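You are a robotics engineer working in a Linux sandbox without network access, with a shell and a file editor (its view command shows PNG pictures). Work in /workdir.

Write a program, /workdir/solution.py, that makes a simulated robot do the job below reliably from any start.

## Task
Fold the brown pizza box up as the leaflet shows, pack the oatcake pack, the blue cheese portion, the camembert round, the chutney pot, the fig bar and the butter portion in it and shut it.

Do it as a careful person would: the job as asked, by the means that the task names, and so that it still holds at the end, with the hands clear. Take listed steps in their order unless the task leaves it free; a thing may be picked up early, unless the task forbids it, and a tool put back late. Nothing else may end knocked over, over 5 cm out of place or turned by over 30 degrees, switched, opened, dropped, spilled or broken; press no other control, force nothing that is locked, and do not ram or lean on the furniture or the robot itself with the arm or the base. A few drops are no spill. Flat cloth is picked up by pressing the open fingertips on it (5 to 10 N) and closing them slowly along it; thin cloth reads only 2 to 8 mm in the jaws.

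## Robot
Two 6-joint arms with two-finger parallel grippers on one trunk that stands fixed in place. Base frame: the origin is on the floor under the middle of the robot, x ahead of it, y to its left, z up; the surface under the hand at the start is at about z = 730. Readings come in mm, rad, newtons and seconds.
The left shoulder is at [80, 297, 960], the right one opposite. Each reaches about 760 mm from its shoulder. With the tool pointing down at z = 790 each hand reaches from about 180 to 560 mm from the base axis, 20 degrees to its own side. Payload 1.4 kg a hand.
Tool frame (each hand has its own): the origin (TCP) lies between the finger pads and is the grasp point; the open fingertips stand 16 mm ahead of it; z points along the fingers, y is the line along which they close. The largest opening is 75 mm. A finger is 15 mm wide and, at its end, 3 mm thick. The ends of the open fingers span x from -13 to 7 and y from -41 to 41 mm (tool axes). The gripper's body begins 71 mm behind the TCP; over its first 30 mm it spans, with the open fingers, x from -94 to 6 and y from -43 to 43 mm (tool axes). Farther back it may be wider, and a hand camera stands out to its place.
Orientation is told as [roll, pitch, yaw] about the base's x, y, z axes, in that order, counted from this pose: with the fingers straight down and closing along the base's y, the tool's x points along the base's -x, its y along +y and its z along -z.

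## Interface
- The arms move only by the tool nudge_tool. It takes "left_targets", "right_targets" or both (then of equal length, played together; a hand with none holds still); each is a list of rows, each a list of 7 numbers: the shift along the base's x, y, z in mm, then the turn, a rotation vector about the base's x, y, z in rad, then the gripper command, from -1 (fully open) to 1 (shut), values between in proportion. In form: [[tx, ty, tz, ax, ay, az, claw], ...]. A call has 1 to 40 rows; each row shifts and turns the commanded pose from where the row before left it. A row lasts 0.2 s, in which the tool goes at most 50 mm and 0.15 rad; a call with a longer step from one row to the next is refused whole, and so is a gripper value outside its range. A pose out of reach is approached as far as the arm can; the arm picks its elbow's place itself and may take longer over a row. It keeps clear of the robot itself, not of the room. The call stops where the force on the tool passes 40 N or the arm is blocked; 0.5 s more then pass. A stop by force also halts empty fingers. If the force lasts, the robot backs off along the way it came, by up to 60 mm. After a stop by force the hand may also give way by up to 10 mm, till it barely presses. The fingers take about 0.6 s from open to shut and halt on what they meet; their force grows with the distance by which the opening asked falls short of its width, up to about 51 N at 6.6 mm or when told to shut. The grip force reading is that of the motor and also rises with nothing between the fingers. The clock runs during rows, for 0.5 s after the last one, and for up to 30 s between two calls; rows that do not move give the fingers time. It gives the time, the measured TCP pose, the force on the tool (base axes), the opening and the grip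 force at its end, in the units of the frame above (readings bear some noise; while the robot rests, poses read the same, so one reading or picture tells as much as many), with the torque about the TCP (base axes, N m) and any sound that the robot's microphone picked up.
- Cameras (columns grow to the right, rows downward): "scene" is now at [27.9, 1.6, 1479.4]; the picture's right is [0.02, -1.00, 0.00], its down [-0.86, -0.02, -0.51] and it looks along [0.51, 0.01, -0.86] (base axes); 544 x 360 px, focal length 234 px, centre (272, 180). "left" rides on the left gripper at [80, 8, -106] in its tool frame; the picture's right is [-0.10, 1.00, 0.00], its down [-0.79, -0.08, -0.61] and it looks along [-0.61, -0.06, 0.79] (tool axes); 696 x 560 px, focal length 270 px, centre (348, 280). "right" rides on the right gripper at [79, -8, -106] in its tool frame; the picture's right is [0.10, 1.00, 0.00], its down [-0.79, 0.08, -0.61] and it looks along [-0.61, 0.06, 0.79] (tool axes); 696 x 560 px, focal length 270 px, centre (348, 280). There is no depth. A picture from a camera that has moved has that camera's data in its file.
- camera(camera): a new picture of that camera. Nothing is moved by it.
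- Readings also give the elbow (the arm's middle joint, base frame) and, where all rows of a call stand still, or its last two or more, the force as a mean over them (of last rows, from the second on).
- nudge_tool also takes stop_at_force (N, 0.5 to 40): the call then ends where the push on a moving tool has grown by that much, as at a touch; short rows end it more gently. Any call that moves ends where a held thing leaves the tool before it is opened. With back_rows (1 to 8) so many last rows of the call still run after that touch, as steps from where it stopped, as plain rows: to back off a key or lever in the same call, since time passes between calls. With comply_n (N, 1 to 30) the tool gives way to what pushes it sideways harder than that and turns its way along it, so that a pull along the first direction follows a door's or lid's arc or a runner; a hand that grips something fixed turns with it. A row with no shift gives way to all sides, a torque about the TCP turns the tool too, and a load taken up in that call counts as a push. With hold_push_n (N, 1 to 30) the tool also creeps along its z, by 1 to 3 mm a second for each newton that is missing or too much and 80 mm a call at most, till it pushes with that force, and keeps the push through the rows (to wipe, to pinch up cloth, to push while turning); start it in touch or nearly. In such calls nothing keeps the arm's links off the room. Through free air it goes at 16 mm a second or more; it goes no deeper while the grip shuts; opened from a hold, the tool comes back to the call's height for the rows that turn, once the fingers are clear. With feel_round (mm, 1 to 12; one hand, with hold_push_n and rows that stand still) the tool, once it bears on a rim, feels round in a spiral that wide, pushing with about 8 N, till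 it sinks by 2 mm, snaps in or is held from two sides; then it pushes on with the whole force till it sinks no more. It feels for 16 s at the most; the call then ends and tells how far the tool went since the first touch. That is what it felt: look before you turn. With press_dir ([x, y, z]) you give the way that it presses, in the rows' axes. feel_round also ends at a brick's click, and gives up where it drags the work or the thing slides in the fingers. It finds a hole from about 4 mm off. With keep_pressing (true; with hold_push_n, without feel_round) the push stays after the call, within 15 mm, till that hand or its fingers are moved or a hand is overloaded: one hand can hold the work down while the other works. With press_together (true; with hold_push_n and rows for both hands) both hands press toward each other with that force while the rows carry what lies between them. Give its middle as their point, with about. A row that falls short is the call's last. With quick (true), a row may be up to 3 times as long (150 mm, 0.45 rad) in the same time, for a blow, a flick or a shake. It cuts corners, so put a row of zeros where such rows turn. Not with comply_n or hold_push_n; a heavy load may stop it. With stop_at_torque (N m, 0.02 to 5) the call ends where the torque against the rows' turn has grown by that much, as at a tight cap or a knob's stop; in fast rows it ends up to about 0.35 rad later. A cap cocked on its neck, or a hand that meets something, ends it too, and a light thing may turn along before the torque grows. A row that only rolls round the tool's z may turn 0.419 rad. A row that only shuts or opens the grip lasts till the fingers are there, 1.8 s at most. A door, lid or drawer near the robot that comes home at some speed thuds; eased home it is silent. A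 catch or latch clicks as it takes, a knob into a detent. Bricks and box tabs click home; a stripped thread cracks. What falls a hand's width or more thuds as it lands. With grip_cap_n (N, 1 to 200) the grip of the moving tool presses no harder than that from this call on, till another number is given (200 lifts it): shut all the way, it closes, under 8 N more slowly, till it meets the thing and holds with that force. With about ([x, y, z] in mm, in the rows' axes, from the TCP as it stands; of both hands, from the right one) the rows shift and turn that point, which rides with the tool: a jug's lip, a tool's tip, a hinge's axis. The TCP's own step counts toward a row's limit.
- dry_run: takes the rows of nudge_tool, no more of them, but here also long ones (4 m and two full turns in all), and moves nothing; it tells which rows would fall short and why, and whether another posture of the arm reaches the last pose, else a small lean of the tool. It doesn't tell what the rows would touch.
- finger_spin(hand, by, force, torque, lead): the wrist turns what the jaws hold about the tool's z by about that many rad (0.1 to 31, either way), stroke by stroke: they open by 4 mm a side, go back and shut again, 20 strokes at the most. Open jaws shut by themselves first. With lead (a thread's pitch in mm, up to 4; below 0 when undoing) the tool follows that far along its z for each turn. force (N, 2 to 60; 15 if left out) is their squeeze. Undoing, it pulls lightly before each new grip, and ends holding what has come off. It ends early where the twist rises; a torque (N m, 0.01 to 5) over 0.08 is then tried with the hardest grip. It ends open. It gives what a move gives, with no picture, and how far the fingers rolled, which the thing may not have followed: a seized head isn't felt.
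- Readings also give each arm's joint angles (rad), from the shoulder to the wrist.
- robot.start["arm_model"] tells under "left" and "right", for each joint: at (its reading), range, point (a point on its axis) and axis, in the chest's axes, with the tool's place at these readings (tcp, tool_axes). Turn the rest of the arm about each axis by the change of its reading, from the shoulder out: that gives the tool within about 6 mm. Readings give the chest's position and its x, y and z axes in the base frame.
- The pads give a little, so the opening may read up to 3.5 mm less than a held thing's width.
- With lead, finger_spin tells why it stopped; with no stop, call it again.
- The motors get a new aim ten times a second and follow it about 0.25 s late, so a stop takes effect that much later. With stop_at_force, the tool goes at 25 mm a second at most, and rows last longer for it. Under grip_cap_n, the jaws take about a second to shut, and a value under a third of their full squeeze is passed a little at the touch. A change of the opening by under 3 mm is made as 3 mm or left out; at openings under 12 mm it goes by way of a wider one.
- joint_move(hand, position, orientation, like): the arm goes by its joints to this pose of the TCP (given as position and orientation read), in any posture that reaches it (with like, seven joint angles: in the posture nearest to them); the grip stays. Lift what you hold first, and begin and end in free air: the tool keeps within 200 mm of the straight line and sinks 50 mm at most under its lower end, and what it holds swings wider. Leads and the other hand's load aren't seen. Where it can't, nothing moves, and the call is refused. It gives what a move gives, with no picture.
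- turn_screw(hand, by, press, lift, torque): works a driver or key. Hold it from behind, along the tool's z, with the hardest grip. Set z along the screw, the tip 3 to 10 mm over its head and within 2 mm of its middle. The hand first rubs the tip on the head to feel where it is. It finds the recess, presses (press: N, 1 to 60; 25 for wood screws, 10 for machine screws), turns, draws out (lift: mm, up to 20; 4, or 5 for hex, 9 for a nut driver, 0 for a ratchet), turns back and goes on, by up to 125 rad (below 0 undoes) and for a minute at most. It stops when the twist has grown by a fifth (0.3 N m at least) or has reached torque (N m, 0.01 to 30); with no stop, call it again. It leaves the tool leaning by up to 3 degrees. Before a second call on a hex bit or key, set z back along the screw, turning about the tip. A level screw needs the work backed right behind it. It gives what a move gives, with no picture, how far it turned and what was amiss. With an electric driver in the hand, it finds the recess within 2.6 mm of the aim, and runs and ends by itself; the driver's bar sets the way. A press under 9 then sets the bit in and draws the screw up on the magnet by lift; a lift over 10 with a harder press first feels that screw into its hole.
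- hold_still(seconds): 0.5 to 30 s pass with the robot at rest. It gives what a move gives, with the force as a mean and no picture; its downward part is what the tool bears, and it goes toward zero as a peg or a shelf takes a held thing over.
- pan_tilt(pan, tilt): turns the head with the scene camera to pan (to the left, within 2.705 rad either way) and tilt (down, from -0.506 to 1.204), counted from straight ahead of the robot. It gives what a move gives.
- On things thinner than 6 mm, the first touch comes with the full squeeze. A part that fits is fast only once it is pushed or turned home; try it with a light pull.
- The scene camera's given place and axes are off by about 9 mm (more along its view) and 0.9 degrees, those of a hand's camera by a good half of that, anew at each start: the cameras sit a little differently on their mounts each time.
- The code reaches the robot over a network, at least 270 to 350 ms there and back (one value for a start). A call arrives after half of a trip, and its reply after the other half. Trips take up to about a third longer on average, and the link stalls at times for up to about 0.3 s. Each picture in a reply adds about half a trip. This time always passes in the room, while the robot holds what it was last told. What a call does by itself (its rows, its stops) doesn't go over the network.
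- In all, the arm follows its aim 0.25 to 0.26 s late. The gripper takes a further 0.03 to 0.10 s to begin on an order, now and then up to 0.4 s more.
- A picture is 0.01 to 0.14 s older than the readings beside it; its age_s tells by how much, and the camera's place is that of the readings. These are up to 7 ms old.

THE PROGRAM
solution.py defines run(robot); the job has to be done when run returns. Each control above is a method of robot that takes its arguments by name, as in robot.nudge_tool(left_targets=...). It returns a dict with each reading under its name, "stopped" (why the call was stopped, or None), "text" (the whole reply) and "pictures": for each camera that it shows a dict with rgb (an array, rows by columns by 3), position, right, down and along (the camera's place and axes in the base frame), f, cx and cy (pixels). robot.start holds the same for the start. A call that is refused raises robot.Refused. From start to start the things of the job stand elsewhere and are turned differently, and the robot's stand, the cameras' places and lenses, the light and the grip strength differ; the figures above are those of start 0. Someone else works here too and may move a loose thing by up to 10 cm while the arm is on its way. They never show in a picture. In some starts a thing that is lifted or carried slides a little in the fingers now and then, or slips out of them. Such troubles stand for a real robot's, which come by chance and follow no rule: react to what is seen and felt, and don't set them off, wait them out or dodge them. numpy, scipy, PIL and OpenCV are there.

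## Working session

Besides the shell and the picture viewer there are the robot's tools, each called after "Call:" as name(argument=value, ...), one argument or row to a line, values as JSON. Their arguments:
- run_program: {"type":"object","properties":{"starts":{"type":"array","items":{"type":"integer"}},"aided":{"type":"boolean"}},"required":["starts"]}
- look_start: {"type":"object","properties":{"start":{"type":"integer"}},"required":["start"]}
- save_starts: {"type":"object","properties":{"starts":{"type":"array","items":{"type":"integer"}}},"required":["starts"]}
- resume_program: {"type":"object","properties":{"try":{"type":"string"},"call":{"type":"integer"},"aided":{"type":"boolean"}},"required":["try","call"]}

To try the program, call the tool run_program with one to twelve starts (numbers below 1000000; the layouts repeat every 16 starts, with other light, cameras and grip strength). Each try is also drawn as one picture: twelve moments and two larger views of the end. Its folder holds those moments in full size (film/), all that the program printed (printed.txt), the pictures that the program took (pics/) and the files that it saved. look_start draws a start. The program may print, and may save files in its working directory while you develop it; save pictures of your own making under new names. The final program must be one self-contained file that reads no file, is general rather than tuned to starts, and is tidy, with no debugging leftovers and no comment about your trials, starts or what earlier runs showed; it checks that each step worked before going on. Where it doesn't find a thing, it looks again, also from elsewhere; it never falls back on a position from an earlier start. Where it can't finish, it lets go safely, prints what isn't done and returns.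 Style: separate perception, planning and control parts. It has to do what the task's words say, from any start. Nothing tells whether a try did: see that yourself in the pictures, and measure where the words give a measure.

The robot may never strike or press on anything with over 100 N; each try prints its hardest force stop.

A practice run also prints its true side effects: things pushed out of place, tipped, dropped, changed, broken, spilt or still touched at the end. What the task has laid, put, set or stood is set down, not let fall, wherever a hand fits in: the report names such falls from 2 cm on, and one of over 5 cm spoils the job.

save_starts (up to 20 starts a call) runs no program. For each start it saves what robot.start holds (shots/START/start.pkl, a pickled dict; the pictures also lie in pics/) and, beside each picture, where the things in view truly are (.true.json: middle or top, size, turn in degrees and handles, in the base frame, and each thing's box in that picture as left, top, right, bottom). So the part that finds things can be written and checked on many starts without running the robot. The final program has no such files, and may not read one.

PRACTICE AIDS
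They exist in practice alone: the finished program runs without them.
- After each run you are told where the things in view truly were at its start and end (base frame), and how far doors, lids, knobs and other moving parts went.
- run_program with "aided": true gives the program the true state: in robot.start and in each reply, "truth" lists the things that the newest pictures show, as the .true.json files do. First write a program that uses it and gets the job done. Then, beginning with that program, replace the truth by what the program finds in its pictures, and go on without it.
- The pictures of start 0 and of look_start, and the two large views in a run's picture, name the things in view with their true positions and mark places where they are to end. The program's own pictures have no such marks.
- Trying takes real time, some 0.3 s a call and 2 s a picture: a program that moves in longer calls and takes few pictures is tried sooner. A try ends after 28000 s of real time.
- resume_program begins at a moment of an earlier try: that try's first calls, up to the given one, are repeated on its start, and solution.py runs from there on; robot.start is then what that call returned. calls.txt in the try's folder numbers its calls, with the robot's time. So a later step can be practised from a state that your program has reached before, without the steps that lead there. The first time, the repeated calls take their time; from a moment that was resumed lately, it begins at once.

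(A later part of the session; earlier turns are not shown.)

```bash
cd /workdir; sed -n 1,440p src/e_plan.py
```

```text
# ====================================================================================== planning

class Frame:
    """The box's axes at a place (x, y, yaw)."""

    def __init__(self, place):
        self.place, self.R = np.array(place, float), turn(UP, place[2])
        self.origin, self.X, self.Y = np.array([place[0], place[1], TABLE]), self.R[:, 0], self.R[:, 1]

    def at(self, x, y, z):
        return self.origin + self.R @ (x, y, z)

    def local(self, points):
        return (points - self.origin) @ self.R

    def front_tool(self, roll, lean):
        """Jaws across the front wall; the fingers point to the front by `roll`, away from the robot by `lean`."""
        along = (self.Y * sin(roll) - UP * cos(roll)) * cos(lean) + self.X * sin(lean)
        return tool_axes(along, self.Y * cos(roll) + UP * sin(roll))

    def on_lid(self, back, lid, x, along, height):
        """A point of the lid for these angles of back wall and lid, `height` off its inner face."""
        wall, top, normal = (np.array([0, -cos(a), sin(a)]) for a in (back, back + lid, back + lid + 90))
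        return self.at(*(np.array([x, -99.2, CARD / 2]) + 49 * wall + along * top + height * normal))

    def on_flap(self, lid, flap, x, along):
        """A point of the flap for these angles of lid and flap, with the back wall up."""
        return self.on_lid(89, lid, x, PANELS['lid'].length + along * cos(flap), along * sin(flap))


class Crease:
    """The spot where a crease of the lying blank is worked, and the finger that stands inside it."""

    SPOTS = {'near side': (-94, 0, -1), 'far side': (94, 0, 1), 'inner': (-16, 151.5, -1), 'flap': (-25, -336.5, 1),
             'near wing': (-89.6, -257, -1), 'far wing': (89.6, -257, 1)}

    def __init__(self, name, place):
        frame, (x, y, self.finger) = Frame(place), self.SPOTS[name]
        self.name, self.length = name, PANELS[name].length
        self.point, self.out = frame.at(x, y, CARD), frame.R @ PANELS[name].out
        self.axis = cross(self.out, UP)

    def tool(self, roll, lean=0):
        """Jaws across the crease, rolled the way that the panel folds."""
        return tool_axes(self.out * sin(roll) - UP * cos(roll), -self.finger * self.out) @ turn(EY, -lean)

    def astride(self, roll, height, aside=0):
        """Tool pose with the fingertips `height` up a panel that stands at 90 + roll degrees."""
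        R = self.tool(roll)
        return self.point - UP * CARD / 2 - height * R[:, 2] - aside * self.finger * R[:, 1], R

    def place_for(self, x, yaw):
        """The box's place that has this spot at x, and at its present y."""
        return np.r_[(x, self.point[1]) - (turn(UP, yaw) @ [*self.SPOTS[self.name][:2], 0])[:2], yaw]


class Site:
    """Places for the box that suit the arms' reach and keep clear of the table's edge, the tray and the back."""

    def __init__(self, edge, back, tray):
        self.edge = edge
        self.near_crease = max(edge - 4, 314)
        far_x, near_x = np.clip(back - 150, edge + 55, 405), max(edge + 100, 400)
        self.walls = np.array([far_x, min(-220, tray - 232), 0])
        self.front = np.array([near_x, min(-130, tray - 232), 0])
        lid_y = min(-90, tray - 135)
        self.rolled = np.array([near_x, max(self.front[1], min(lid_y, -130)), 0])
        skew = -8 if lid_y < -150 else 0
        self.near_wing = np.array([(max(edge + 8, 312) if edge > 265 else 326) + 89.6 - 4.4 * skew, lid_y, skew])
        self.far_wing = np.array([far_x, lid_y, skew])
        self.packing = np.array([max(edge + 95, 405), lid_y, 0])


def first(options, test):
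    for option in options:
        if test(option):
            return option
    raise Interrupted('out of reach')


class Bench:
    """What all steps share: looking, going about, moving the box and trying again."""

    PARK = {'left': (np.array([300, 370, 930.0]), upright(0)), 'right': (np.array([270, -560, 930.0]), upright(-30))}

    def __init__(self, robot):
        self.body = Body(robot)
        self.left, self.right = self.body.hands
        self.belief = Belief({hand.name: hand.nominal for hand in self.body.hands})
        self.foods, self.site, self.doubts, self.located, self.carried = foods(), None, {}, False, None
        for hand in self.body.hands:
            if hand.name in robot.start['pictures']:
                self.belief.check_mount(self.body.shoot(hand, robot.start['pictures'][hand.name]))
        self.calibrate()

    @property
    def frame(self):
        return Frame(self.belief.place)

    def calibrate(self):
        for hand in self.body.hands:
            hand.calibrate(*self.belief.true_arm(hand.name))

    def persist(self, step, tries):
        """Repeat a step till it reports that it is done; after a mishap, free the hands first."""
        mishap = False
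        for _ in range(tries):
            try:
                if mishap:
                    self.free_hands()
                mishap = False
                if step():
                    return True
            except (Interrupted, ValueError):
                mishap = True
        return False

    def free_hands(self):
        for hand in self.body.hands:
            hand.cancel()
        for hand in self.body.hands:
            if hand.aim.squeeze or hand.tip()[0][2] < TABLE + 150:
                self.body.withdraw(hand)
        self.belief.loosen(10, 3)
        self.park(self.left)

    def travel(self, hand, point, R, width=None, finger=0):
        if hand.adrift and not hand.rows and hand.tip()[0][2] > TABLE + HOVER - 20:
            self.body.regain(hand)
        turns, shifts = panel_poses(self.belief.place, self.belief.angles)
        box = np.einsum('nij,nj->ni', turns[EDGE_PANEL], EDGE_POINT) + shifts[EDGE_PANEL]
        box = box[(box[:, 2] > TABLE + 30) & self.located]
        hand.travel(point, R, width, finger, np.r_[np.c_[box, np.full(len(box), 2)], self.body.other(hand).spheres()])

    def hover(self, hand, point, heading):
        for veer in (0, -25, 25, -50, 50, -75):
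            with suppress(Interrupted):
                return self.travel(hand, point, hand.leaned(point, upright(heading + veer)), None if hand.aim.squeeze else 60)
        raise Interrupted('out of reach')

    def front_pose(self, hand, points, roll, least=6):
        """Jaws across the front wall, leaning no more than it takes to reach all the points."""
        frame = self.frame
        return frame.front_tool(roll, first(range(least, 70, 2), lambda a: all(hand.reaches(p, frame.front_tool(roll, a - 2)) for p in points)))

    def park(self, hand):
        if norm(hand.aimed_tip()[0] - self.PARK[hand.name][0]) > 30:
            self.travel(hand, *self.PARK[hand.name])
            self.body.play()

    def stand_clear(self):
        self.free_hands()
        self.park(self.right)
        return True

    def expect(self, name, angle, low=None, high=None):
        """Note what a crease should be at now; with a range, it is sought there at the next inspection."""
        self.belief.set_angle(name, angle, 3)
        self.doubts.pop(name, None)
        if low is not None:
            self.doubts[name] = (low, high)

    def look(self, hand, measure=()):
        """Update the belief from where the hand is, and seek the named creases. Gives the shot, or None."""
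        shot = self.body.shoot(hand)
        self.belief.check_mount(shot)
        unknown = {name: self.doubts[name] for name in measure if name in self.doubts}
        if not self.belief.track(shot, unknown, [name for name in self.doubts if name not in unknown]):
            return None
        self.doubts = {name: span for name, span in self.doubts.items() if name not in unknown}
        self.calibrate()
        return shot

    def inspect(self, hand, spot, heading, measure=()):
        """Look at the box with the fingertips at a spot of its frame; search for it if it isn't there."""
        for _ in range(2):
            point = self.frame.at(*spot)
            self.hover(hand, np.maximum(point, (250, -999, 0)), self.belief.place[2] + heading)
            shot = self.look(hand, measure)
            if shot:
                return shot
            self.search()
        raise Interrupted('box not recognised')

    def confirm(self, hand):
        """Look from where the hand is, before it acts."""
        if not self.look(hand):
            self.free_hands()
            self.search()
            raise Interrupted('box not where expected')

    def search(self):
        """Find the box from high up, wherever it lies on the table."""
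        self.park(self.left)
        for x, y, heading in ((380, -270, 0), (370, -170, 10), (340, -380, 15)):
            self.hover(self.right, np.array([x, y, 985.0]), heading)
            shot = self.body.shoot(self.right)
            if self.belief.find(shot, np.arange(280, 640, 8.0), np.arange(-420, 40, 8.0), np.arange(-45, 40, 3.0), self.doubts):
                self.located = True
                self.calibrate()
                return shot
        raise Interrupted('box not found')

    def food_shot(self, hand):
        shot = self.body.shoot(hand)
        camera, tool, _ = self.belief.camera(shot)
        shot.mask_robot(camera, tool)
        return shot, camera

    def scout(self, wanted):
        """Look for foods over the tray's side of the table, from one place after another; gives those that were found."""
        best = dict.fromkeys(wanted, (None, 0.4))
        for x, y, heading in ((370, 130, -20), (420, 210, -10), (330, 20, -20), (300, 200, 10), (420, 60, -60)):
            unsure = [food for food in wanted if best[food][1] < 0.52]
            if unsure:
                self.hover(self.left, np.array([x, y, 930.0]), heading)
                shot, camera = self.food_shot(self.left)
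                for food in unsure:
                    best[food] = max(best[food], food.seek(shot, camera, spots_around((460, 130), 250)), key=lambda fit: fit[1])
        for food in wanted:
            food.place = best[food][0]
        return [food for food in wanted if food.place is not None]

    def survey(self):
        """Find box, foods and table edge; the views from all sides also calibrate the arms."""
        shots = [self.search(), self.inspect(self.right, (-20, -150, 115), 70)]
        self.hover(self.left, np.array([370, 130, 945.0]), -20)
        shots += [self.inspect(self.right, (-30, -90, 95), -30), self.look(self.left) or self.food_shot(self.left)[0]]
        places = np.array([food.place[:2] for food in self.scout(self.foods)], 'f4')
        if len(places) < 4:
            return False
        centre, size, angle = cv2.minAreaRect(places)
        tray = cv2.boxPoints((centre, np.add(size, 100), angle))[:, 1].min()
        turns, shifts = panel_poses(self.belief.place, self.belief.angles)
        blank = EDGE_POINT @ turns[0].T + shifts[0]
        edge = table_edge([(shot, self.belief.camera(shot)[0]) for shot in shots])
        self.site = Site(edge, blank[:, 0].max(), max(tray, blank[:, 1].max()))
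        self.park(self.left)
        return True

    def drag(self, shift):
        """Slide the flat blank under a fingertip."""
        hand, start = self.right, self.frame.at(-35, -55, CARD)
        end = start + 1.1 * shift
        facing = upright(hand.bearing(start))
        R, last = hand.leaned(start + 3 * UP, hand.leaned(start + HOVER * UP, facing)), hand.leaned(end, facing)
        self.travel(hand, start + HOVER * UP, R, 12)
        hand.go(start + 6 * UP, speed=90)
        hand.go(start, force=-9 * UP)
        hand.go(start + 4 * unit(shift), force=3.5 * unit(shift) - 9 * UP)
        hand.go(end, last, force=3.5 * unit(shift) - 9 * UP, speed=50)
        hand.rest(1)
        hand.go()
        hand.go(end + HOVER * UP, hand.leaned(end + HOVER * UP, last))
        self.body.play()
        self.belief.place[:2] += shift[:2]
        self.belief.loosen(6 + 0.15 * norm(shift), 3)

    def grip_side(self, name, y, roll, lean=0):
        """Take a standing side wall by its faces."""
        hand, crease = self.right, Crease(name, self.belief.place)
        point = crease.point + y * self.frame.Y + 20 * UP
        lean = first(range(lean, -20, -3), lambda a: all(hand.reaches(point + z * UP, crease.tool(roll, a), 0, 50) for z in (0, 52)))
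        self.travel(hand, point + 52 * UP + 3 * crease.out, crease.tool(roll, lean), 50)
        hand.go(point + 3 * crease.out, speed=80)
        hand.go(point, width=3, squeeze=SHUT)
        hand.rest(4)
        self.body.play(cap=200)
        if not hand.holds(1, 10):
            raise Interrupted('missed the side wall')
        self.expect(name, 89)

    def shift(self, hands, end, start=None):
        """Carry the held box over the table to another place."""
        start = self.frame if start is None else Frame(start)
        way = end - start.place
        count = int(norm(way * [1, 1, 5]) / 20) + 1
        for hand in hands:
            (point, R), force = hand.aimed_tip(hand.aim.finger), hand.aim.force
            for share in np.arange(1, count + 1) / count:
                frame = Frame(start.place + way * share)
                hand.go(frame.at(*start.local(point)), frame.R @ start.R.T @ R, force=force, speed=200)
            hand.rest(1)
        self.belief.place[:] = end
        self.belief.loosen(4, 1 + 0.15 * abs(way[2]))

    def let_go(self, hand, width=40):
        hand.go()
        hand.go(width=width)
        hand.rest(1)
        point, R = hand.aimed_tip(hand.aim.finger)
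        point = np.r_[point[:2], max(TABLE + HOVER + 4, point[2] + 20)]
        hand.go(point, hand.leaned(point, R))
        self.body.play(cap=200)

    def leeway(self, place, slack):
        """Twice the slack for a place to which the box has been carried already."""
        return np.multiply(slack, 2 if np.array_equal(place, self.carried) else 1)

    def astray(self, place, slack=(18, 30, 7)):
        return (abs(self.belief.place - place) > self.leeway(place, slack)).any()

    def carry(self, place):
        """Move the box by its near side wall."""
        self.grip_side('near side', 20, -1)
        self.shift([self.right], place)
        self.let_go(self.right)
        self.carried = place
        self.expect('near side', 84)


class Folder:
    """Folds the blank as the leaflet shows."""

    PINCHES = [(17, 6, 0.3), (21, 6, 0.1), (14, 4, 0.3)]    # squeeze, inward pull and share of the push, try by try

    # The inner fingertip's marks for the front strip: y, z, roll, width, and push along y and z. The front wall is
    # raised by its own face. Then the fingertip presses close beside the narrow rim, so that the rim folds over the
    # ears before the inner wall comes down.
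    UNDER_STRIP = [(217, 40, -42, 0, 0, 0), (213, 7, -42, 0, 0, 0), (170, 8, -44, 0, -1.5, 0)]
    FRONT_UP = [(143, 22, -50, 0, -2.5, 3), (126, 36, -54, 0, -4, 2), (102, 40, -55, 0, -5, -1.5)]
    OVER_RIM = [(100, 58, -55, 24, -5, 1.5), (92, 68, -55, 42, -5, 0.5), (80, 72, -55, 50, -5.5, -1), (72, 66, -56, 52, -5, -2.5)]
    RIM_DOWN = [(91, 62, -65, 22, -4, -3), (89, 58, -62, 22, -4, -8), (87, 54, -56, 33, -7, -11), (84, 48, -48, 32, -7, -14),
                (81, 38, -30, 26, -4, -15), (78, 22, -4, 23, -2, -7)]
    STROKES = [(2, 12, 19), (2, 10, 18), (4, 14, 22), (0, 8, 16), (4, 10, 18), (2, 15, 23)]    # roll, grip and push for the tabs

    # The right fingertip's marks on the lid: angles of back wall and lid, distance from the crease, push forward and down.
    LOWERING = [(90, 36, 122, 1, 2), (90, 48, 105, 1, 2.5), (90, 58, 85, 0, 3), (90, 65, 66, -0.5, 3.8)]
    RIGHTING = [(62, 50, 48, 2, 1), (76, 54, 50, 3, 2), (90, 57, 54, 3, 3.2), (90, 62, 66, 0, 3.2)]

    # The flap's way in: how far the lid has gone from where it was found to its last angle, the flap's angle, the left push
    # inward and down, the right push forward and down, and the number of steps to this mark.
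    FLAP = 78
    TUCKING = [(0, 78, 0, 0, -0.5, 3.8, 0), (0, 88, 2.2, 0.8, 0.7, 3.5, 3), (0, 106, 6, 0.7, 4, 4.3, 4), (1, 106, 6, 0.3, 4, 4.5, 10)]

    def __init__(self, bench):
        self.bench, self.body, self.belief = bench, bench.body, bench.belief
        self.left, self.right = bench.left, bench.right
        self.overfolds, self.lifts, self.just_lifted = dict.fromkeys(NAMES, 0), dict.fromkeys(NAMES, 0), None
        self.tucked = False

    def measure(self, name):
        """The angle of a crease of the lying blank, seen from where its panel isn't edge on."""
        x, y, _ = Crease.SPOTS[name]
        outside = 20 if 'far' in name else 100 if 'near' not in name else 70 if self.belief.angle(name) < 60 else -60
        spot = np.array([x, y, HOVER + 6]) + outside * PANELS[name].out
        self.bench.inspect(self.right, spot, 0 if name in ('inner', 'flap') else 90, [name])
        return self.belief.angle(name)

    def land(self, crease, inset, roll, push, load, width):
        """Press the inner finger on the card beside a crease, the outer one beyond the panel's edge."""
        hand, point = self.right, crease.point - inset * crease.out
        self.bench.travel(hand, point + (HOVER - 5) * UP, crease.tool(roll), width, crease.finger)
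        hand.go(point + 20 * UP, speed=80)
        hand.rest(1)
        self.body.settle(hand, cap=200)
        hand.go(point + 2 * UP, speed=35)
        hand.rest(1)
        hand.go(point, force=-push * UP, load=load * crease.finger)
        self.body.play()
        self.belief.loosen(9, 2.5)

    def leave(self, crease, roll, width):
        hand = self.right
        point = hand.aimed_tip(crease.finger)[0]
        hand.go(point, crease.tool(roll), hand.width, 2, force=-6 * UP)
        hand.go(width=width, force=-6 * UP)
        hand.go(point + 5 * UP)
        hand.go(point + HOVER * UP, crease.tool(0))
        self.body.play(cap=200)

    def lift(self, crease, inset=18, top=24):
        """Pinch a flat panel's edge against the finger that pins the card, and roll it off the table."""
        hand, (cap, pull, load) = self.right, self.PINCHES[self.lifts[crease.name] % len(self.PINCHES)]
        self.lifts[crease.name] += 1
        self.bench.expect(crease.name, 12, 0, 40)
        self.land(crease, inset, -4, 21, load - 0.1, min(crease.length + inset + 10, 75))
        hand.go(width=crease.length + inset - 2, squeeze=8, force=-21 * UP - pull * crease.out, load=load * crease.finger)
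        hand.rest(2)
        self.body.play(cap=cap)
        hand.go(R=crease.tool(8), width=hand.width, squeeze=25, force=-21 * UP - pull * crease.out, swing=0.14)
        hand.go(R=crease.tool(top), force=-19 * UP - 2 * crease.out, swing=0.25)
        self.body.play()
        self.leave(crease, top - 12, 75)

    def roll_up(self, crease, angle, top=52, inset=8):
        """Hold a lifted panel between its edge and its crease, and roll it further."""
        hand, out = self.right, crease.out
        top = first(range(top, 20, -2), lambda roll: hand.reaches(crease.point, crease.tool(roll + 1), crease.finger, 45))
        width = inset + crease.length * cos(angle + 3) + 1.5 * sin(angle)
        self.bench.expect(crease.name, 28, 0, 48)
        self.land(crease, inset, -3, 19, 0.6 if angle < 15 else 1, min(width + 18, 75))
        hand.go(crease.point - (inset - 3) * out, width=width, squeeze=10, force=-19 * UP - 2 * out)
        hand.rest(3)
        self.body.play(cap=11)
        hand.go(R=crease.tool(0.4 * top), width=hand.width, squeeze=25, force=-18 * UP - out, moment=0.25 * crease.axis, swing=0.3)
        self.body.play(cap=14)
        hand.go(R=crease.tool(top), width=hand.width, squeeze=25, force=-15 * UP, moment=0.4 * crease.axis, swing=0.25)
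        self.body.play(cap=17)
        self.leave(crease, top - 22, 68)

    def bend_over(self, crease, angle, top, work, end):
        """Take a half-raised panel by its faces and, with the box at `work`, bend it so far over that it
        springs back to upright. The box is left at `end`."""
        hand, name, length = self.right, crease.name, crease.length
        roll = first(np.arange(max(-14, angle - 92), 12, 2), lambda r: all(hand.reaches(*crease.astride(r, h, 20)) for h in (10, 70)))
        gap = 90 + roll - angle
        inner, outer = -8 if angle < 60 else -18, max(length * sin(gap), 0) + 18
        low = max(outer * np.tan(rad(-roll)) + 1, 4)
        height = np.clip(length * (1 - cos(gap)) + low - 3, 10, length - 20)
        if angle > 60:
            low = height = length - 26
        point, R = crease.astride(roll, low, (inner + outer) / 2)
        self.bench.travel(hand, point + 64 * UP, R, outer - inner)
        hand.go(point + 40 * UP, speed=70)
        hand.rest(1)
        self.body.settle(hand, cap=200)
        self.bench.expect(name, angle, 0, 100)
        self.belief.loosen(8, 2)
        hand.go(point, speed=45)
        hand.go(force=-2 * UP)
        hand.go(*crease.astride(roll, height), 3, SHUT, force=-5 * UP, moment=0.4 * crease.axis, speed=70)
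        hand.rest(5)
        self.body.play()
        if not hand.holds(1.2, 12):
            return self.bench.let_go(hand, 70)
        for r in (max(roll, 4), 13, 22):
            hand.go(*crease.astride(r, height), force=-2 * UP, moment=0.4 * crease.axis)
        if work is not None:
            self.bench.shift([hand], work)
            crease = Crease(name, work)
        enough, top = min(top - 10, 40), first(range(top, 20, -1), lambda r: hand.reaches(*crease.astride(r + 1, height)))
        for r in np.linspace(22, top, 7)[1:]:
            hand.go(*crease.astride(r, height), force=-6 * UP, moment=0.7 * crease.axis)
        self.body.wait(10)
        self.overfolds[name] += hand.holds(1.2, 12) and hand.tip()[1][:, 2] @ crease.out > sin(enough)
        for r in np.linspace(top, 15, 7)[1:]:
            hand.go(*crease.astride(r, height), force=-UP * r / top * 3)
```

```bash
cd /workdir; sed -n 440,898p src/e_plan.py
```

```text
            hand.go(*crease.astride(r, height), force=-UP * r / top * 3)
        self.bench.shift([hand], end)
        hand.go(*Crease(name, end).astride(4, height))
        self.bench.let_go(hand)
        self.bench.expect(name, 85, 55, 100)

    def work_on(self, name, top, work, end):
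        """One pass on a flat panel, by how far it has got; True once it stands."""
        crease, angle = Crease(name, self.belief.place), self.belief.angle(name)
        lifted, self.just_lifted = self.just_lifted == name, None
        if lifted:
            self.roll_up(crease, np.clip(angle, 8, 16))
        elif angle < 17:
            self.lift(crease)
            self.just_lifted = name
        elif angle < 23:
            self.roll_up(crease, angle)
        else:
            self.bend_over(crease, angle, top, work, end)

    def stands(self, name, good=70):
        """Whether a panel has been bent over and stays up; one that isn't good yet gets another go."""
        angle, overfolds = self.measure(name), self.overfolds[name]
        return overfolds > 2 or overfolds > 0 and angle > (good if overfolds == 1 else min(good, 70))

    def near_side(self):
        name, site = 'near side', self.bench.site
        if self.stands(name):
            return True
        crease = Crease(name, self.belief.place)
        miss = site.near_crease + 10 - crease.point[0]
        if self.belief.angle(name) < 50 and not -22 < miss < 12:
            return self.bench.drag(np.array([miss, -8, 0]))
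        work = np.array([max(site.edge + 40, 360), site.walls[1], 0])
        self.work_on(name, 56, work, site.walls)

    def far_side(self):
        if self.stands('far side'):
            return True
        if self.bench.astray(self.bench.site.walls, (22, 45, 12)):
            return self.bench.carry(self.bench.site.walls)
        self.work_on('far side', 58, None, self.bench.site.walls)

    def pin(self, spot, bearings):
        """Press the blank down with a left fingertip, the hand slanting out of the right one's way."""
        hand, point = self.left, self.bench.frame.at(*spot, CARD)
        ways = [turn(UP, bearing) @ self.bench.frame.X for bearing in bearings]
        R = first((tool_axes(out * sin(slant) - UP * cos(slant), -out) for out in ways for slant in range(48, 70, 3)),
                  lambda R: all(hand.reaches(point + p, R, 1, 26) for p in (10 * R[:, 2], HOVER * UP)))
        self.bench.travel(hand, point + HOVER * UP, R, 26, 1)
        hand.go(point + 3 * UP, speed=90)
        hand.rest(1)
        hand.go(point, force=-8 * UP)
        self.body.play(slack=25)

    def turn_ear(self, name):
        """Take an ear from above and turn it in about its crease, far past square."""
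        hand, frame = self.right, self.bench.frame
        sx, sy = np.sign(PANELS[name].outline.mean(0)[:2])
        found = self.belief.angle(name)

        def pose(lean, angle, rise=0):
            axis = UP * cos(lean) + sx * frame.X * sin(lean)
            ear = turn(axis, sx * sy * angle) @ (sy * frame.Y)
            return frame.at(94 * sx, 95.5 * sy, CARD / 2) + 22 * axis + 42 * ear + rise * UP, tool_axes(-axis, cross(sx * ear, axis))

        lean = first(np.arange(4 if sx < 0 else 0, -12, -2), lambda a: all(hand.reaches(*pose(a, *p)) for p in ((40, 0), (85, 50))))
        start = first(found + np.arange(0, 20, 2), lambda a: all(hand.reaches(*pose(lean, a, z)) for z in (0, 50)))
        top = first(range(150, 110, -3), lambda a: hand.reaches(*pose(lean, a)))
        self.bench.travel(hand, *pose(lean, start, 50), 45 + 1.5 * (start - found))
        hand.go(*pose(lean, start), speed=80)
        hand.go(width=3, squeeze=10)
        hand.rest(3)
        self.body.play(cap=18)
        self.bench.expect(name, found, -15, 100)
        self.belief.loosen(3, 1)
        if not hand.holds(1, 10):
            return self.bench.let_go(hand, 45)
        for angle in np.arange(top, start, -7.5)[::-1]:
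            hand.go(*pose(lean, angle), moment=-0.15 * sx * sy * pose(lean, 0)[1][:, 2], swing=0.7)
        self.body.wait(12 if sy > 0 else 2)
        for angle in np.arange(top, 84, -7.5)[1:]:
            hand.go(*pose(lean, angle), swing=0.7)
        hand.rest(1)
        self.body.play()
        held = hand.holds(1, 10)
        self.bench.let_go(hand, 28)
        self.bench.expect(name, *((86, 60, 100) if held else (found, -15, 100)))

    def ears(self, side, spot, bearings):
        """Turn both ears of a side in, with the blank pinned at a spot."""
        bench, names = self.bench, (side + ' front ear', side + ' back ear')
        bench.inspect(self.right, (0, -60, HOVER + 20), 90, names[:1])
        if names[1] in bench.doubts:
            bench.inspect(self.right, (0, -30, HOVER + 20), -80, names)
        open_ears = [name for name in names if self.belief.angle(name) < 66]
        if not open_ears:
            return True
        if bench.astray(bench.site.walls):
            return bench.carry(bench.site.walls)
        bench.hover(self.right, bench.frame.at(0, -70, HOVER + 20), 90)
        self.pin(spot, bearings)
        for name in open_ears:
            bench.confirm(self.right)
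            self.turn_ear(name)
        self.left.go()
        self.left.go(self.left.aimed_tip(1)[0] + HOVER * UP)
        bench.park(self.left)

    def near_ears(self):
        return self.ears('near', (70, 185), (-100, -90))

    def far_ears(self):
        site = self.bench.site
        return self.ears('far', (max(site.edge + 30 - site.walls[0], -60), 142), (-44, -52, -60, -68))

    def front_edge(self):
        """Raise the end of the front strip, so that a finger gets under it."""
        angle = self.measure('inner') + self.belief.angle('rim')
        crease = Crease('inner', self.belief.place)
        if angle > 14:
            return True
        self.belief.set_angle('rim', 3, 3)
        if angle < 7:
            self.lift(crease, 14, 36)
        else:
            self.roll_up(crease, angle, 42, 9)

    def front_wall(self):
        """While the right hand holds the near side upright, roll the front strip over the ears and seat its tabs."""
        bench, hand, site = self.bench, self.left, self.bench.site
        bench.inspect(self.right, (-30, -20, HOVER + 10), 90)
        bench.grip_side('far side', -10, 6)
        bench.let_go(self.right, 30)
        self.belief.loosen(3, 1)
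        bench.inspect(self.right, (-30, -20, HOVER + 10), 90)
        bench.grip_side('near side', -45, 0, 22)
        bench.shift([self.right], site.front)
        self.press_side()
        bench.travel(hand, bench.frame.at(-5, 225, HOVER), bench.frame.front_tool(-42, 8), 0, -1)
        bench.confirm(self.right)
        if 'front' not in bench.doubts:
            bench.confirm(hand)
        self.body.heard = ''
        bench.expect('front', 45, 0, 100)
        self.sweep(self.UNDER_STRIP, self.FRONT_UP)
        if bench.astray(site.rolled, (99, 50, 99)):
            self.right.go(force=5 * bench.frame.Y - 3 * UP)
            self.body.play()
            bench.shift([self.right, hand], site.rolled)
            self.press_side()
            bench.look(self.right)
        self.sweep(self.OVER_RIM, self.RIM_DOWN)
        latched = self.seat_tabs()
        bench.let_go(hand, 36 if latched else 75)
        bench.park(hand)
        if latched:
            for name, angle in (('front', 90), ('rim', 86), ('inner', 94), ('near side', 89), ('far side', 89)):
                bench.expect(name, angle)
            self.right.go(moment=-0.25 * bench.frame.Y)
            bench.shift([self.right], site.near_wing)
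        bench.let_go(self.right)
        return latched

    def press_side(self):
        frame = self.bench.frame
        self.right.go(force=2.5 * frame.Y - 14 * UP, moment=0.15 * frame.Y)

    def sweep(self, *paths):
        """Lead the inner left fingertip through the marks of these paths."""
        hand, frame = self.left, self.bench.frame
        for marks in paths:
            lean = first(range(6, 50, 2), lambda a: all(hand.reaches(frame.at(-5, y, z), frame.front_tool(roll, a - 2), -1, width + 15)
                                                        for y, z, roll, width, *_ in marks))
            for y, z, roll, width, along, up in marks:
                hand.go(frame.at(-5, y, z), frame.front_tool(roll, lean), width, finger=-1, force=along * frame.Y + up * UP, speed=60)
                hand.rest(1)
                if y < 200:
                    self.body.play()

    def seat_tabs(self):
        """Squeeze the double wall flat at its foot, then ease the grip and stroke it down till both tabs have clicked."""
        hand, frame = self.left, self.bench.frame
        for stroke, (roll, cap, push) in enumerate(self.STROKES):
            R = self.bench.front_pose(hand, [frame.at(-5, 96, z) for z in (4, 32)], roll)
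            try:
                if stroke:
                    hand.go(force=-2 * UP)
                    hand.go(width=36)
                    hand.rest(1)
                    hand.go(frame.at(-5, 96, 30), R, finger=0, speed=40)
                    hand.rest(1)
                hand.go(frame.at(-5, 76, 16), R, 40, finger=-1, speed=40)
                hand.rest(1)
                self.body.play(cap=200)
                hand.go(frame.at(-5, 96, 12), width=8, squeeze=SHUT, finger=0, force=-frame.Y - UP, speed=40)
                hand.rest(6)
                self.body.play()
                hand.rest(2)
                hand.go(frame.at(-5, 96, 6), force=-frame.Y - push * UP, speed=40)
                hand.rest(4)
                self.body.play(cap=cap)
            except Interrupted:
                hand.cancel()
                self.press_side()
                self.body.play(cap=200)
            if self.body.heard.count('click') >= 2:
                return True
        return 'click' in self.body.heard

    def flap(self):
        site = self.bench.site
        if self.stands('flap', 62):
            return True
        if self.bench.astray(site.near_wing, (35, 60, 15)):
            return self.bench.carry(site.near_wing)
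        self.work_on('flap', round(self.FLAP / 0.665 - 77), None, site.near_wing)

    def near_wing(self):
        name, site = 'near wing', self.bench.site
        if self.stands(name, 84):
            return True
        crease = Crease(name, self.belief.place)
        miss = abs(crease.point[0] - Crease(name, site.near_wing).point[0])
        if miss > self.bench.leeway(site.near_wing, 14) or not self.right.reaches(crease.point + HOVER * UP, crease.tool(-4), crease.finger, 75):
            return self.bench.carry(site.near_wing)
        self.work_on(name, 61, crease.place_for(np.clip(site.edge - 55, 220, 258), -10 if site.edge > 310 else -3), site.far_wing)

    def far_wing(self):
        site = self.bench.site
        if self.stands('far wing', 84):
            return True
        if self.bench.astray(site.far_wing, (22, 60, 12)):
            return self.bench.carry(site.far_wing)
        self.work_on('far wing', 60, None, site.packing)

    def hold_front(self):
        """Clamp the front wall with the left hand, keep the box off the tray, and press it on the table."""
        hand, bench = self.left, self.bench
        for arrived in (False, True):
            frame = bench.frame
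            point = frame.at(-5, 95, 26)
            bench.travel(hand, point + 52 * UP, bench.front_pose(hand, (point, point + 55 * UP), -2), 45)
            if not arrived:
                bench.confirm(hand)
        hand.go(point, speed=80)
        hand.go(width=9, squeeze=SHUT)
        hand.rest(3)
        self.body.play(cap=200)
        if not hand.holds(5, 16):
            raise Interrupted('missed the front wall')
        excess = self.belief.place[1] - bench.site.packing[1]
        if excess > 12:
            hand.go(point - excess * frame.Y, force=-2 * frame.Y, speed=50)
            hand.rest(2)
            self.body.play()
        felt = frame.local(hand.tip()[0])[1] - 95.7
        self.belief.place[:2] += felt * frame.Y[:2]
        self.belief.loosen(3, 1)
        hand.go(point + felt * frame.Y, force=-10 * UP)
        self.body.play()

    def back_wall(self):
        """Swing the lid up by its near wing, which folds the back wall; it then stands half open."""
        bench, hand = self.bench, self.right
        if 'back' in bench.doubts:
            bench.inspect(hand, (-150, -120, 150), 0, ['back'])
            if self.belief.angle('back') + self.belief.angle('lid') > 20:
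                return True
        bench.inspect(hand, (0, -200, HOVER + 10), 90)
        if bench.astray(bench.site.packing, (25, 30, 9)):
            return bench.carry(bench.site.packing)
        self.hold_front()
        frame, start = bench.frame, self.belief.angle('back')

        def pose(angle, rise=0):
            """The wing pivots between the pads; late in the swing the hand rolls along, to keep clear of the flap."""
            pivot = frame.on_lid(0.95 * angle, 0.05 * angle, -91, 152, 29) + rise * UP
            tools = (turn(frame.X, roll) @ upright(frame.place[2] + 90) for roll in np.arange(min(10 - 0.15 * angle, 66 - angle), -30, -3))
            R = first(tools, lambda R: hand.reaches(pivot + 10 * R[:, 2], R))
            return pivot + 10 * R[:, 2], R

        bench.travel(hand, *pose(start, 55), 40)
        hand.go(*pose(start), speed=70)
        hand.go(width=3, squeeze=20)
        hand.rest(4)
        self.body.play(cap=16)
        if not hand.holds(1, 10):
            raise Interrupted('missed the wing')
        bench.expect('back', 30, 0, 70)
        self.belief.set_angle('lid', 0, 3)
        for angle in np.linspace(start, 88, 15)[1:]:
            hand.go(*pose(angle))
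        self.body.wait(12)
        for angle in np.linspace(88, 40, 9)[1:]:
            hand.go(*pose(angle))
        hand.go(width=26)
        hand.rest(2)
        hand.go(hand.aimed_tip()[0] + 60 * (frame.Y * sin(40) + UP * cos(40)))
        self.body.play(cap=200)
        bench.let_go(self.left)
        self.belief.loosen(5, 1.5)

    def push_lid(self, back, lid, along, forward, down):
        """Lead the right fingertip to a point of the lid's outside, for these angles of back wall and lid."""
        frame = self.bench.frame
        point = frame.on_lid(back, lid, -5, along, -4)
        R = self.bench.front_pose(self.right, [point], 62 - 0.48 * lid, 20)
        self.right.go(point, R, force=forward * frame.Y - down * UP, speed=80 if lid < 20 else 45)

    def stand_lid_up(self):
        """With the box clamped, push the lid from behind till it leans forward a little."""
        bench, left, right = self.bench, self.left, self.right
        self.hold_front()
        frame, back, lid = bench.frame, self.belief.angle('back'), self.belief.angle('lid')
        _, y, z = frame.local(frame.on_lid(back, lid, 0, 188, 0))
        start = frame.at(-5, min(y - 40, -300), np.clip(z - 30, 50, 110))
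        bench.travel(right, start, bench.front_pose(right, [start], 62, 20), 0)
        bench.expect('back', 55, 0, 95)
        for angle in np.linspace(back + lid + 8, 90, 5):
            self.push_lid(angle, 0, 140, 0.5, 0)
        self.body.play()
        left.go(force=-10 * UP, moment=0.3 * frame.X)
        self.push_lid(90, 10, 138, 1, 0.5)
        self.push_lid(90, 20, 132, 0.5, 1.5)
        right.rest(2)
        self.body.play()
        left.go()
        left.go(width=30)
        left.rest(2)
        left.go(frame.at(-5, 96, 58), speed=80)
        left.go(frame.at(-5, 100, 80), bench.front_pose(left, [frame.at(-5, 100, 80)], -18))

    def back_stop(self):
        """Set the left fingertips against the front wall, so that the box doesn't slide."""
        hand, frame = self.left, self.bench.frame
        R = self.bench.front_pose(hand, [frame.at(0, y, z) for y in (75, 135) for z in (38, 110)], -60)
        if hand.aimed_tip()[0][2] > TABLE + 100:
            self.bench.travel(hand, frame.at(0, 135, 85), R, 0)
        hand.go(frame.at(0, 135, 75), R, 0)
        hand.go(frame.at(0, 128, 38), speed=80)
        hand.go(frame.at(0, 103, 38), force=-frame.Y - 0.5 * UP, speed=40)
        hand.rest(2)
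        self.body.play()

    def lower_lid(self, marks):
        """Press the lid down till the wings are in; the left hand then leaves the front wall, where it has felt the box's place."""
        frame = self.bench.frame
        self.back_stop()
        self.belief.loosen(6, 2)
        self.bench.expect('back', 45, 0, 95)
        for back, lid, *push in marks:
            self.push_lid(back, lid, *push)
            self.right.rest(2)
            self.body.play()
            if lid > 55 and (self.right.tip()[0] - self.right.aimed_tip()[0])[2] > 12:
                raise Interrupted('a wing is caught')
            self.belief.set_angle('lid', max(0.665 * (lid - 15), self.belief.angle('lid')), 8)    # as it would spring back
        self.belief.place[:2] += np.clip(frame.local(self.left.tip()[0])[1] - 103, -3, 15) * frame.Y[:2]
        self.left.go(self.bench.frame.at(0, 130, 42))
        self.left.go(self.bench.frame.at(0, 135, 90))
        self.left.rest(2)

    def lid_angle(self):
        """How far the half-shut lid is down: roughly by the right fingertip, finely by the flap's lower edge."""
        frame, shot = self.bench.frame, self.body.shoot(self.left)
        _, y, z = frame.local(self.right.tip()[0])
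        felt = 93.5 - deg(np.arctan2(z - 50.5, y + 99.2))
        angles = np.arange(min(felt, 70) - 10, 77, 0.25)
        lines = np.array([[frame.on_flap(lid, self.FLAP, x, PANELS['flap'].length) for x in range(-68, -20, 3)] for lid in angles])
        index, strength = lower_edge(shot, self.belief.camera(shot)[0], lines)
        return angles[index] if strength > 0.2 else min(felt, 76)

    def tuck_flap(self, lid):
        """Press the flap inward with the left fingertips and lead it down behind the front wall; tells whether it went in."""
        left, right, frame = self.left, self.right, self.bench.frame
        spot = frame.on_flap(lid, self.FLAP, 0, 28)
        left.go(spot + 25 * frame.Y, speed=60)
        left.rest(1)
        self.body.settle(left)
        left.go(spot, speed=40)
        left.rest(2)
        self.body.play()
        self.belief.set_angle('lid', 47, 8)
        offset, marks = right.aimed_tip()[0] - frame.on_lid(90, lid, -5, 66, -4), np.array(self.TUCKING)
        marks[0, 1] = self.FLAP
        for start, end in zip(marks, marks[1:]):
            for share, flap, inward, down, forward, press, _ in np.linspace(start, end, int(end[-1]) + 1)[1:]:
                angle = lid + share * (80.5 - lid)
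                right.go(frame.on_lid(90, angle, -5, 66, -4) + offset, force=forward * frame.Y - press * UP)
                left.go(frame.on_flap(angle, flap, 0, 28), force=-inward * frame.Y - down * UP)
        self.push_lid(90, 86, 58, 4, 11)
        left.rest(2)
        left.go(force=-3 * frame.Y)
        right.rest(4)
        self.body.play()
        tucked = frame.local(right.tip()[0])[2] < 58
        if not tucked:
            self.push_lid(*self.RIGHTING[-1])
            self.body.play()
        left.go(frame.at(0, 125, 64), speed=50)
        self.body.play()
        return tucked

    def tuck_in(self):
        """Push the lid over from behind, lower its wings into the box and tuck the flap in."""
        bench, right, marks = self.bench, self.right, self.LOWERING
        if self.belief.angle('lid') > 30:
            bench.inspect(self.left, (0, 120, 110), -60)
            start, marks = bench.frame.on_lid(45, 45, -5, 50, -25), self.RIGHTING
            bench.travel(right, start, bench.front_pose(right, [start], 45, 20), 0)
        else:
            self.stand_lid_up()
        for _ in range(3):
            self.lower_lid(marks)
            lid, marks = self.lid_angle(), self.RIGHTING[-1:]
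            if lid < 60:
                self.push_lid(90, 68, 66, 0, 4.3)
                right.rest(3)
                lid = self.lid_angle()
            if self.tuck_flap(lid):
                return True
        raise Interrupted('the flap stays outside')

    def is_shut(self):
        """Look at the box from the front: no food may show, and no more than a slit under the lid."""
        bench, hand = self.bench, self.left
        view = bench.frame.at(0, 160, 130)
        hand.go(view, bench.front_pose(hand, [view], -45), 60)
        self.body.wait(5)
        for name in ('back', 'near back ear', 'far back ear'):
            bench.expect(name, 89, 80, 95)
        self.belief.set_angle('lid', 91, 2)
        self.belief.loosen(5, 2)
        shot = bench.look(hand) or bench.food_shot(hand)[0]
        frame, camera = bench.frame, self.belief.camera(shot)[0]
        self.tucked = not shows_food(shot, camera, np.array([frame.at(*spot, 21) for spot in spots_around((0, 5), 88, 4)]))
        slit = np.array([[frame.at(x, 90, z) for x in range(-82, -20, 3)] for z in range(92, 50, -1)])
        return self.tucked and shadow_band(shot, camera, slit) <= 12

    def shut(self):
        """Tuck the lid in, and hold it pressed home till its creases have set."""
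        bench, right = self.bench, self.right
        bench.park(right)
        if self.tucked:
            start = bench.frame.at(-5, -45, 95)
            bench.travel(right, start, bench.front_pose(right, [start], 19, 20), 0)
            self.push_lid(90, 84, 58, 0, 2)
        else:
            self.tucked = self.tuck_in()
        self.push_lid(90, 90, 58, 3, 17)
        self.body.wait(30)
        right.go()
        right.go(right.aimed_tip()[0] + 90 * UP - 50 * bench.frame.Y, speed=70)
        shut = self.is_shut()
        if not self.tucked:
            self.belief.set_angle('back', 50, 8)
            self.belief.set_angle('lid', 47, 8)
        return shut
```

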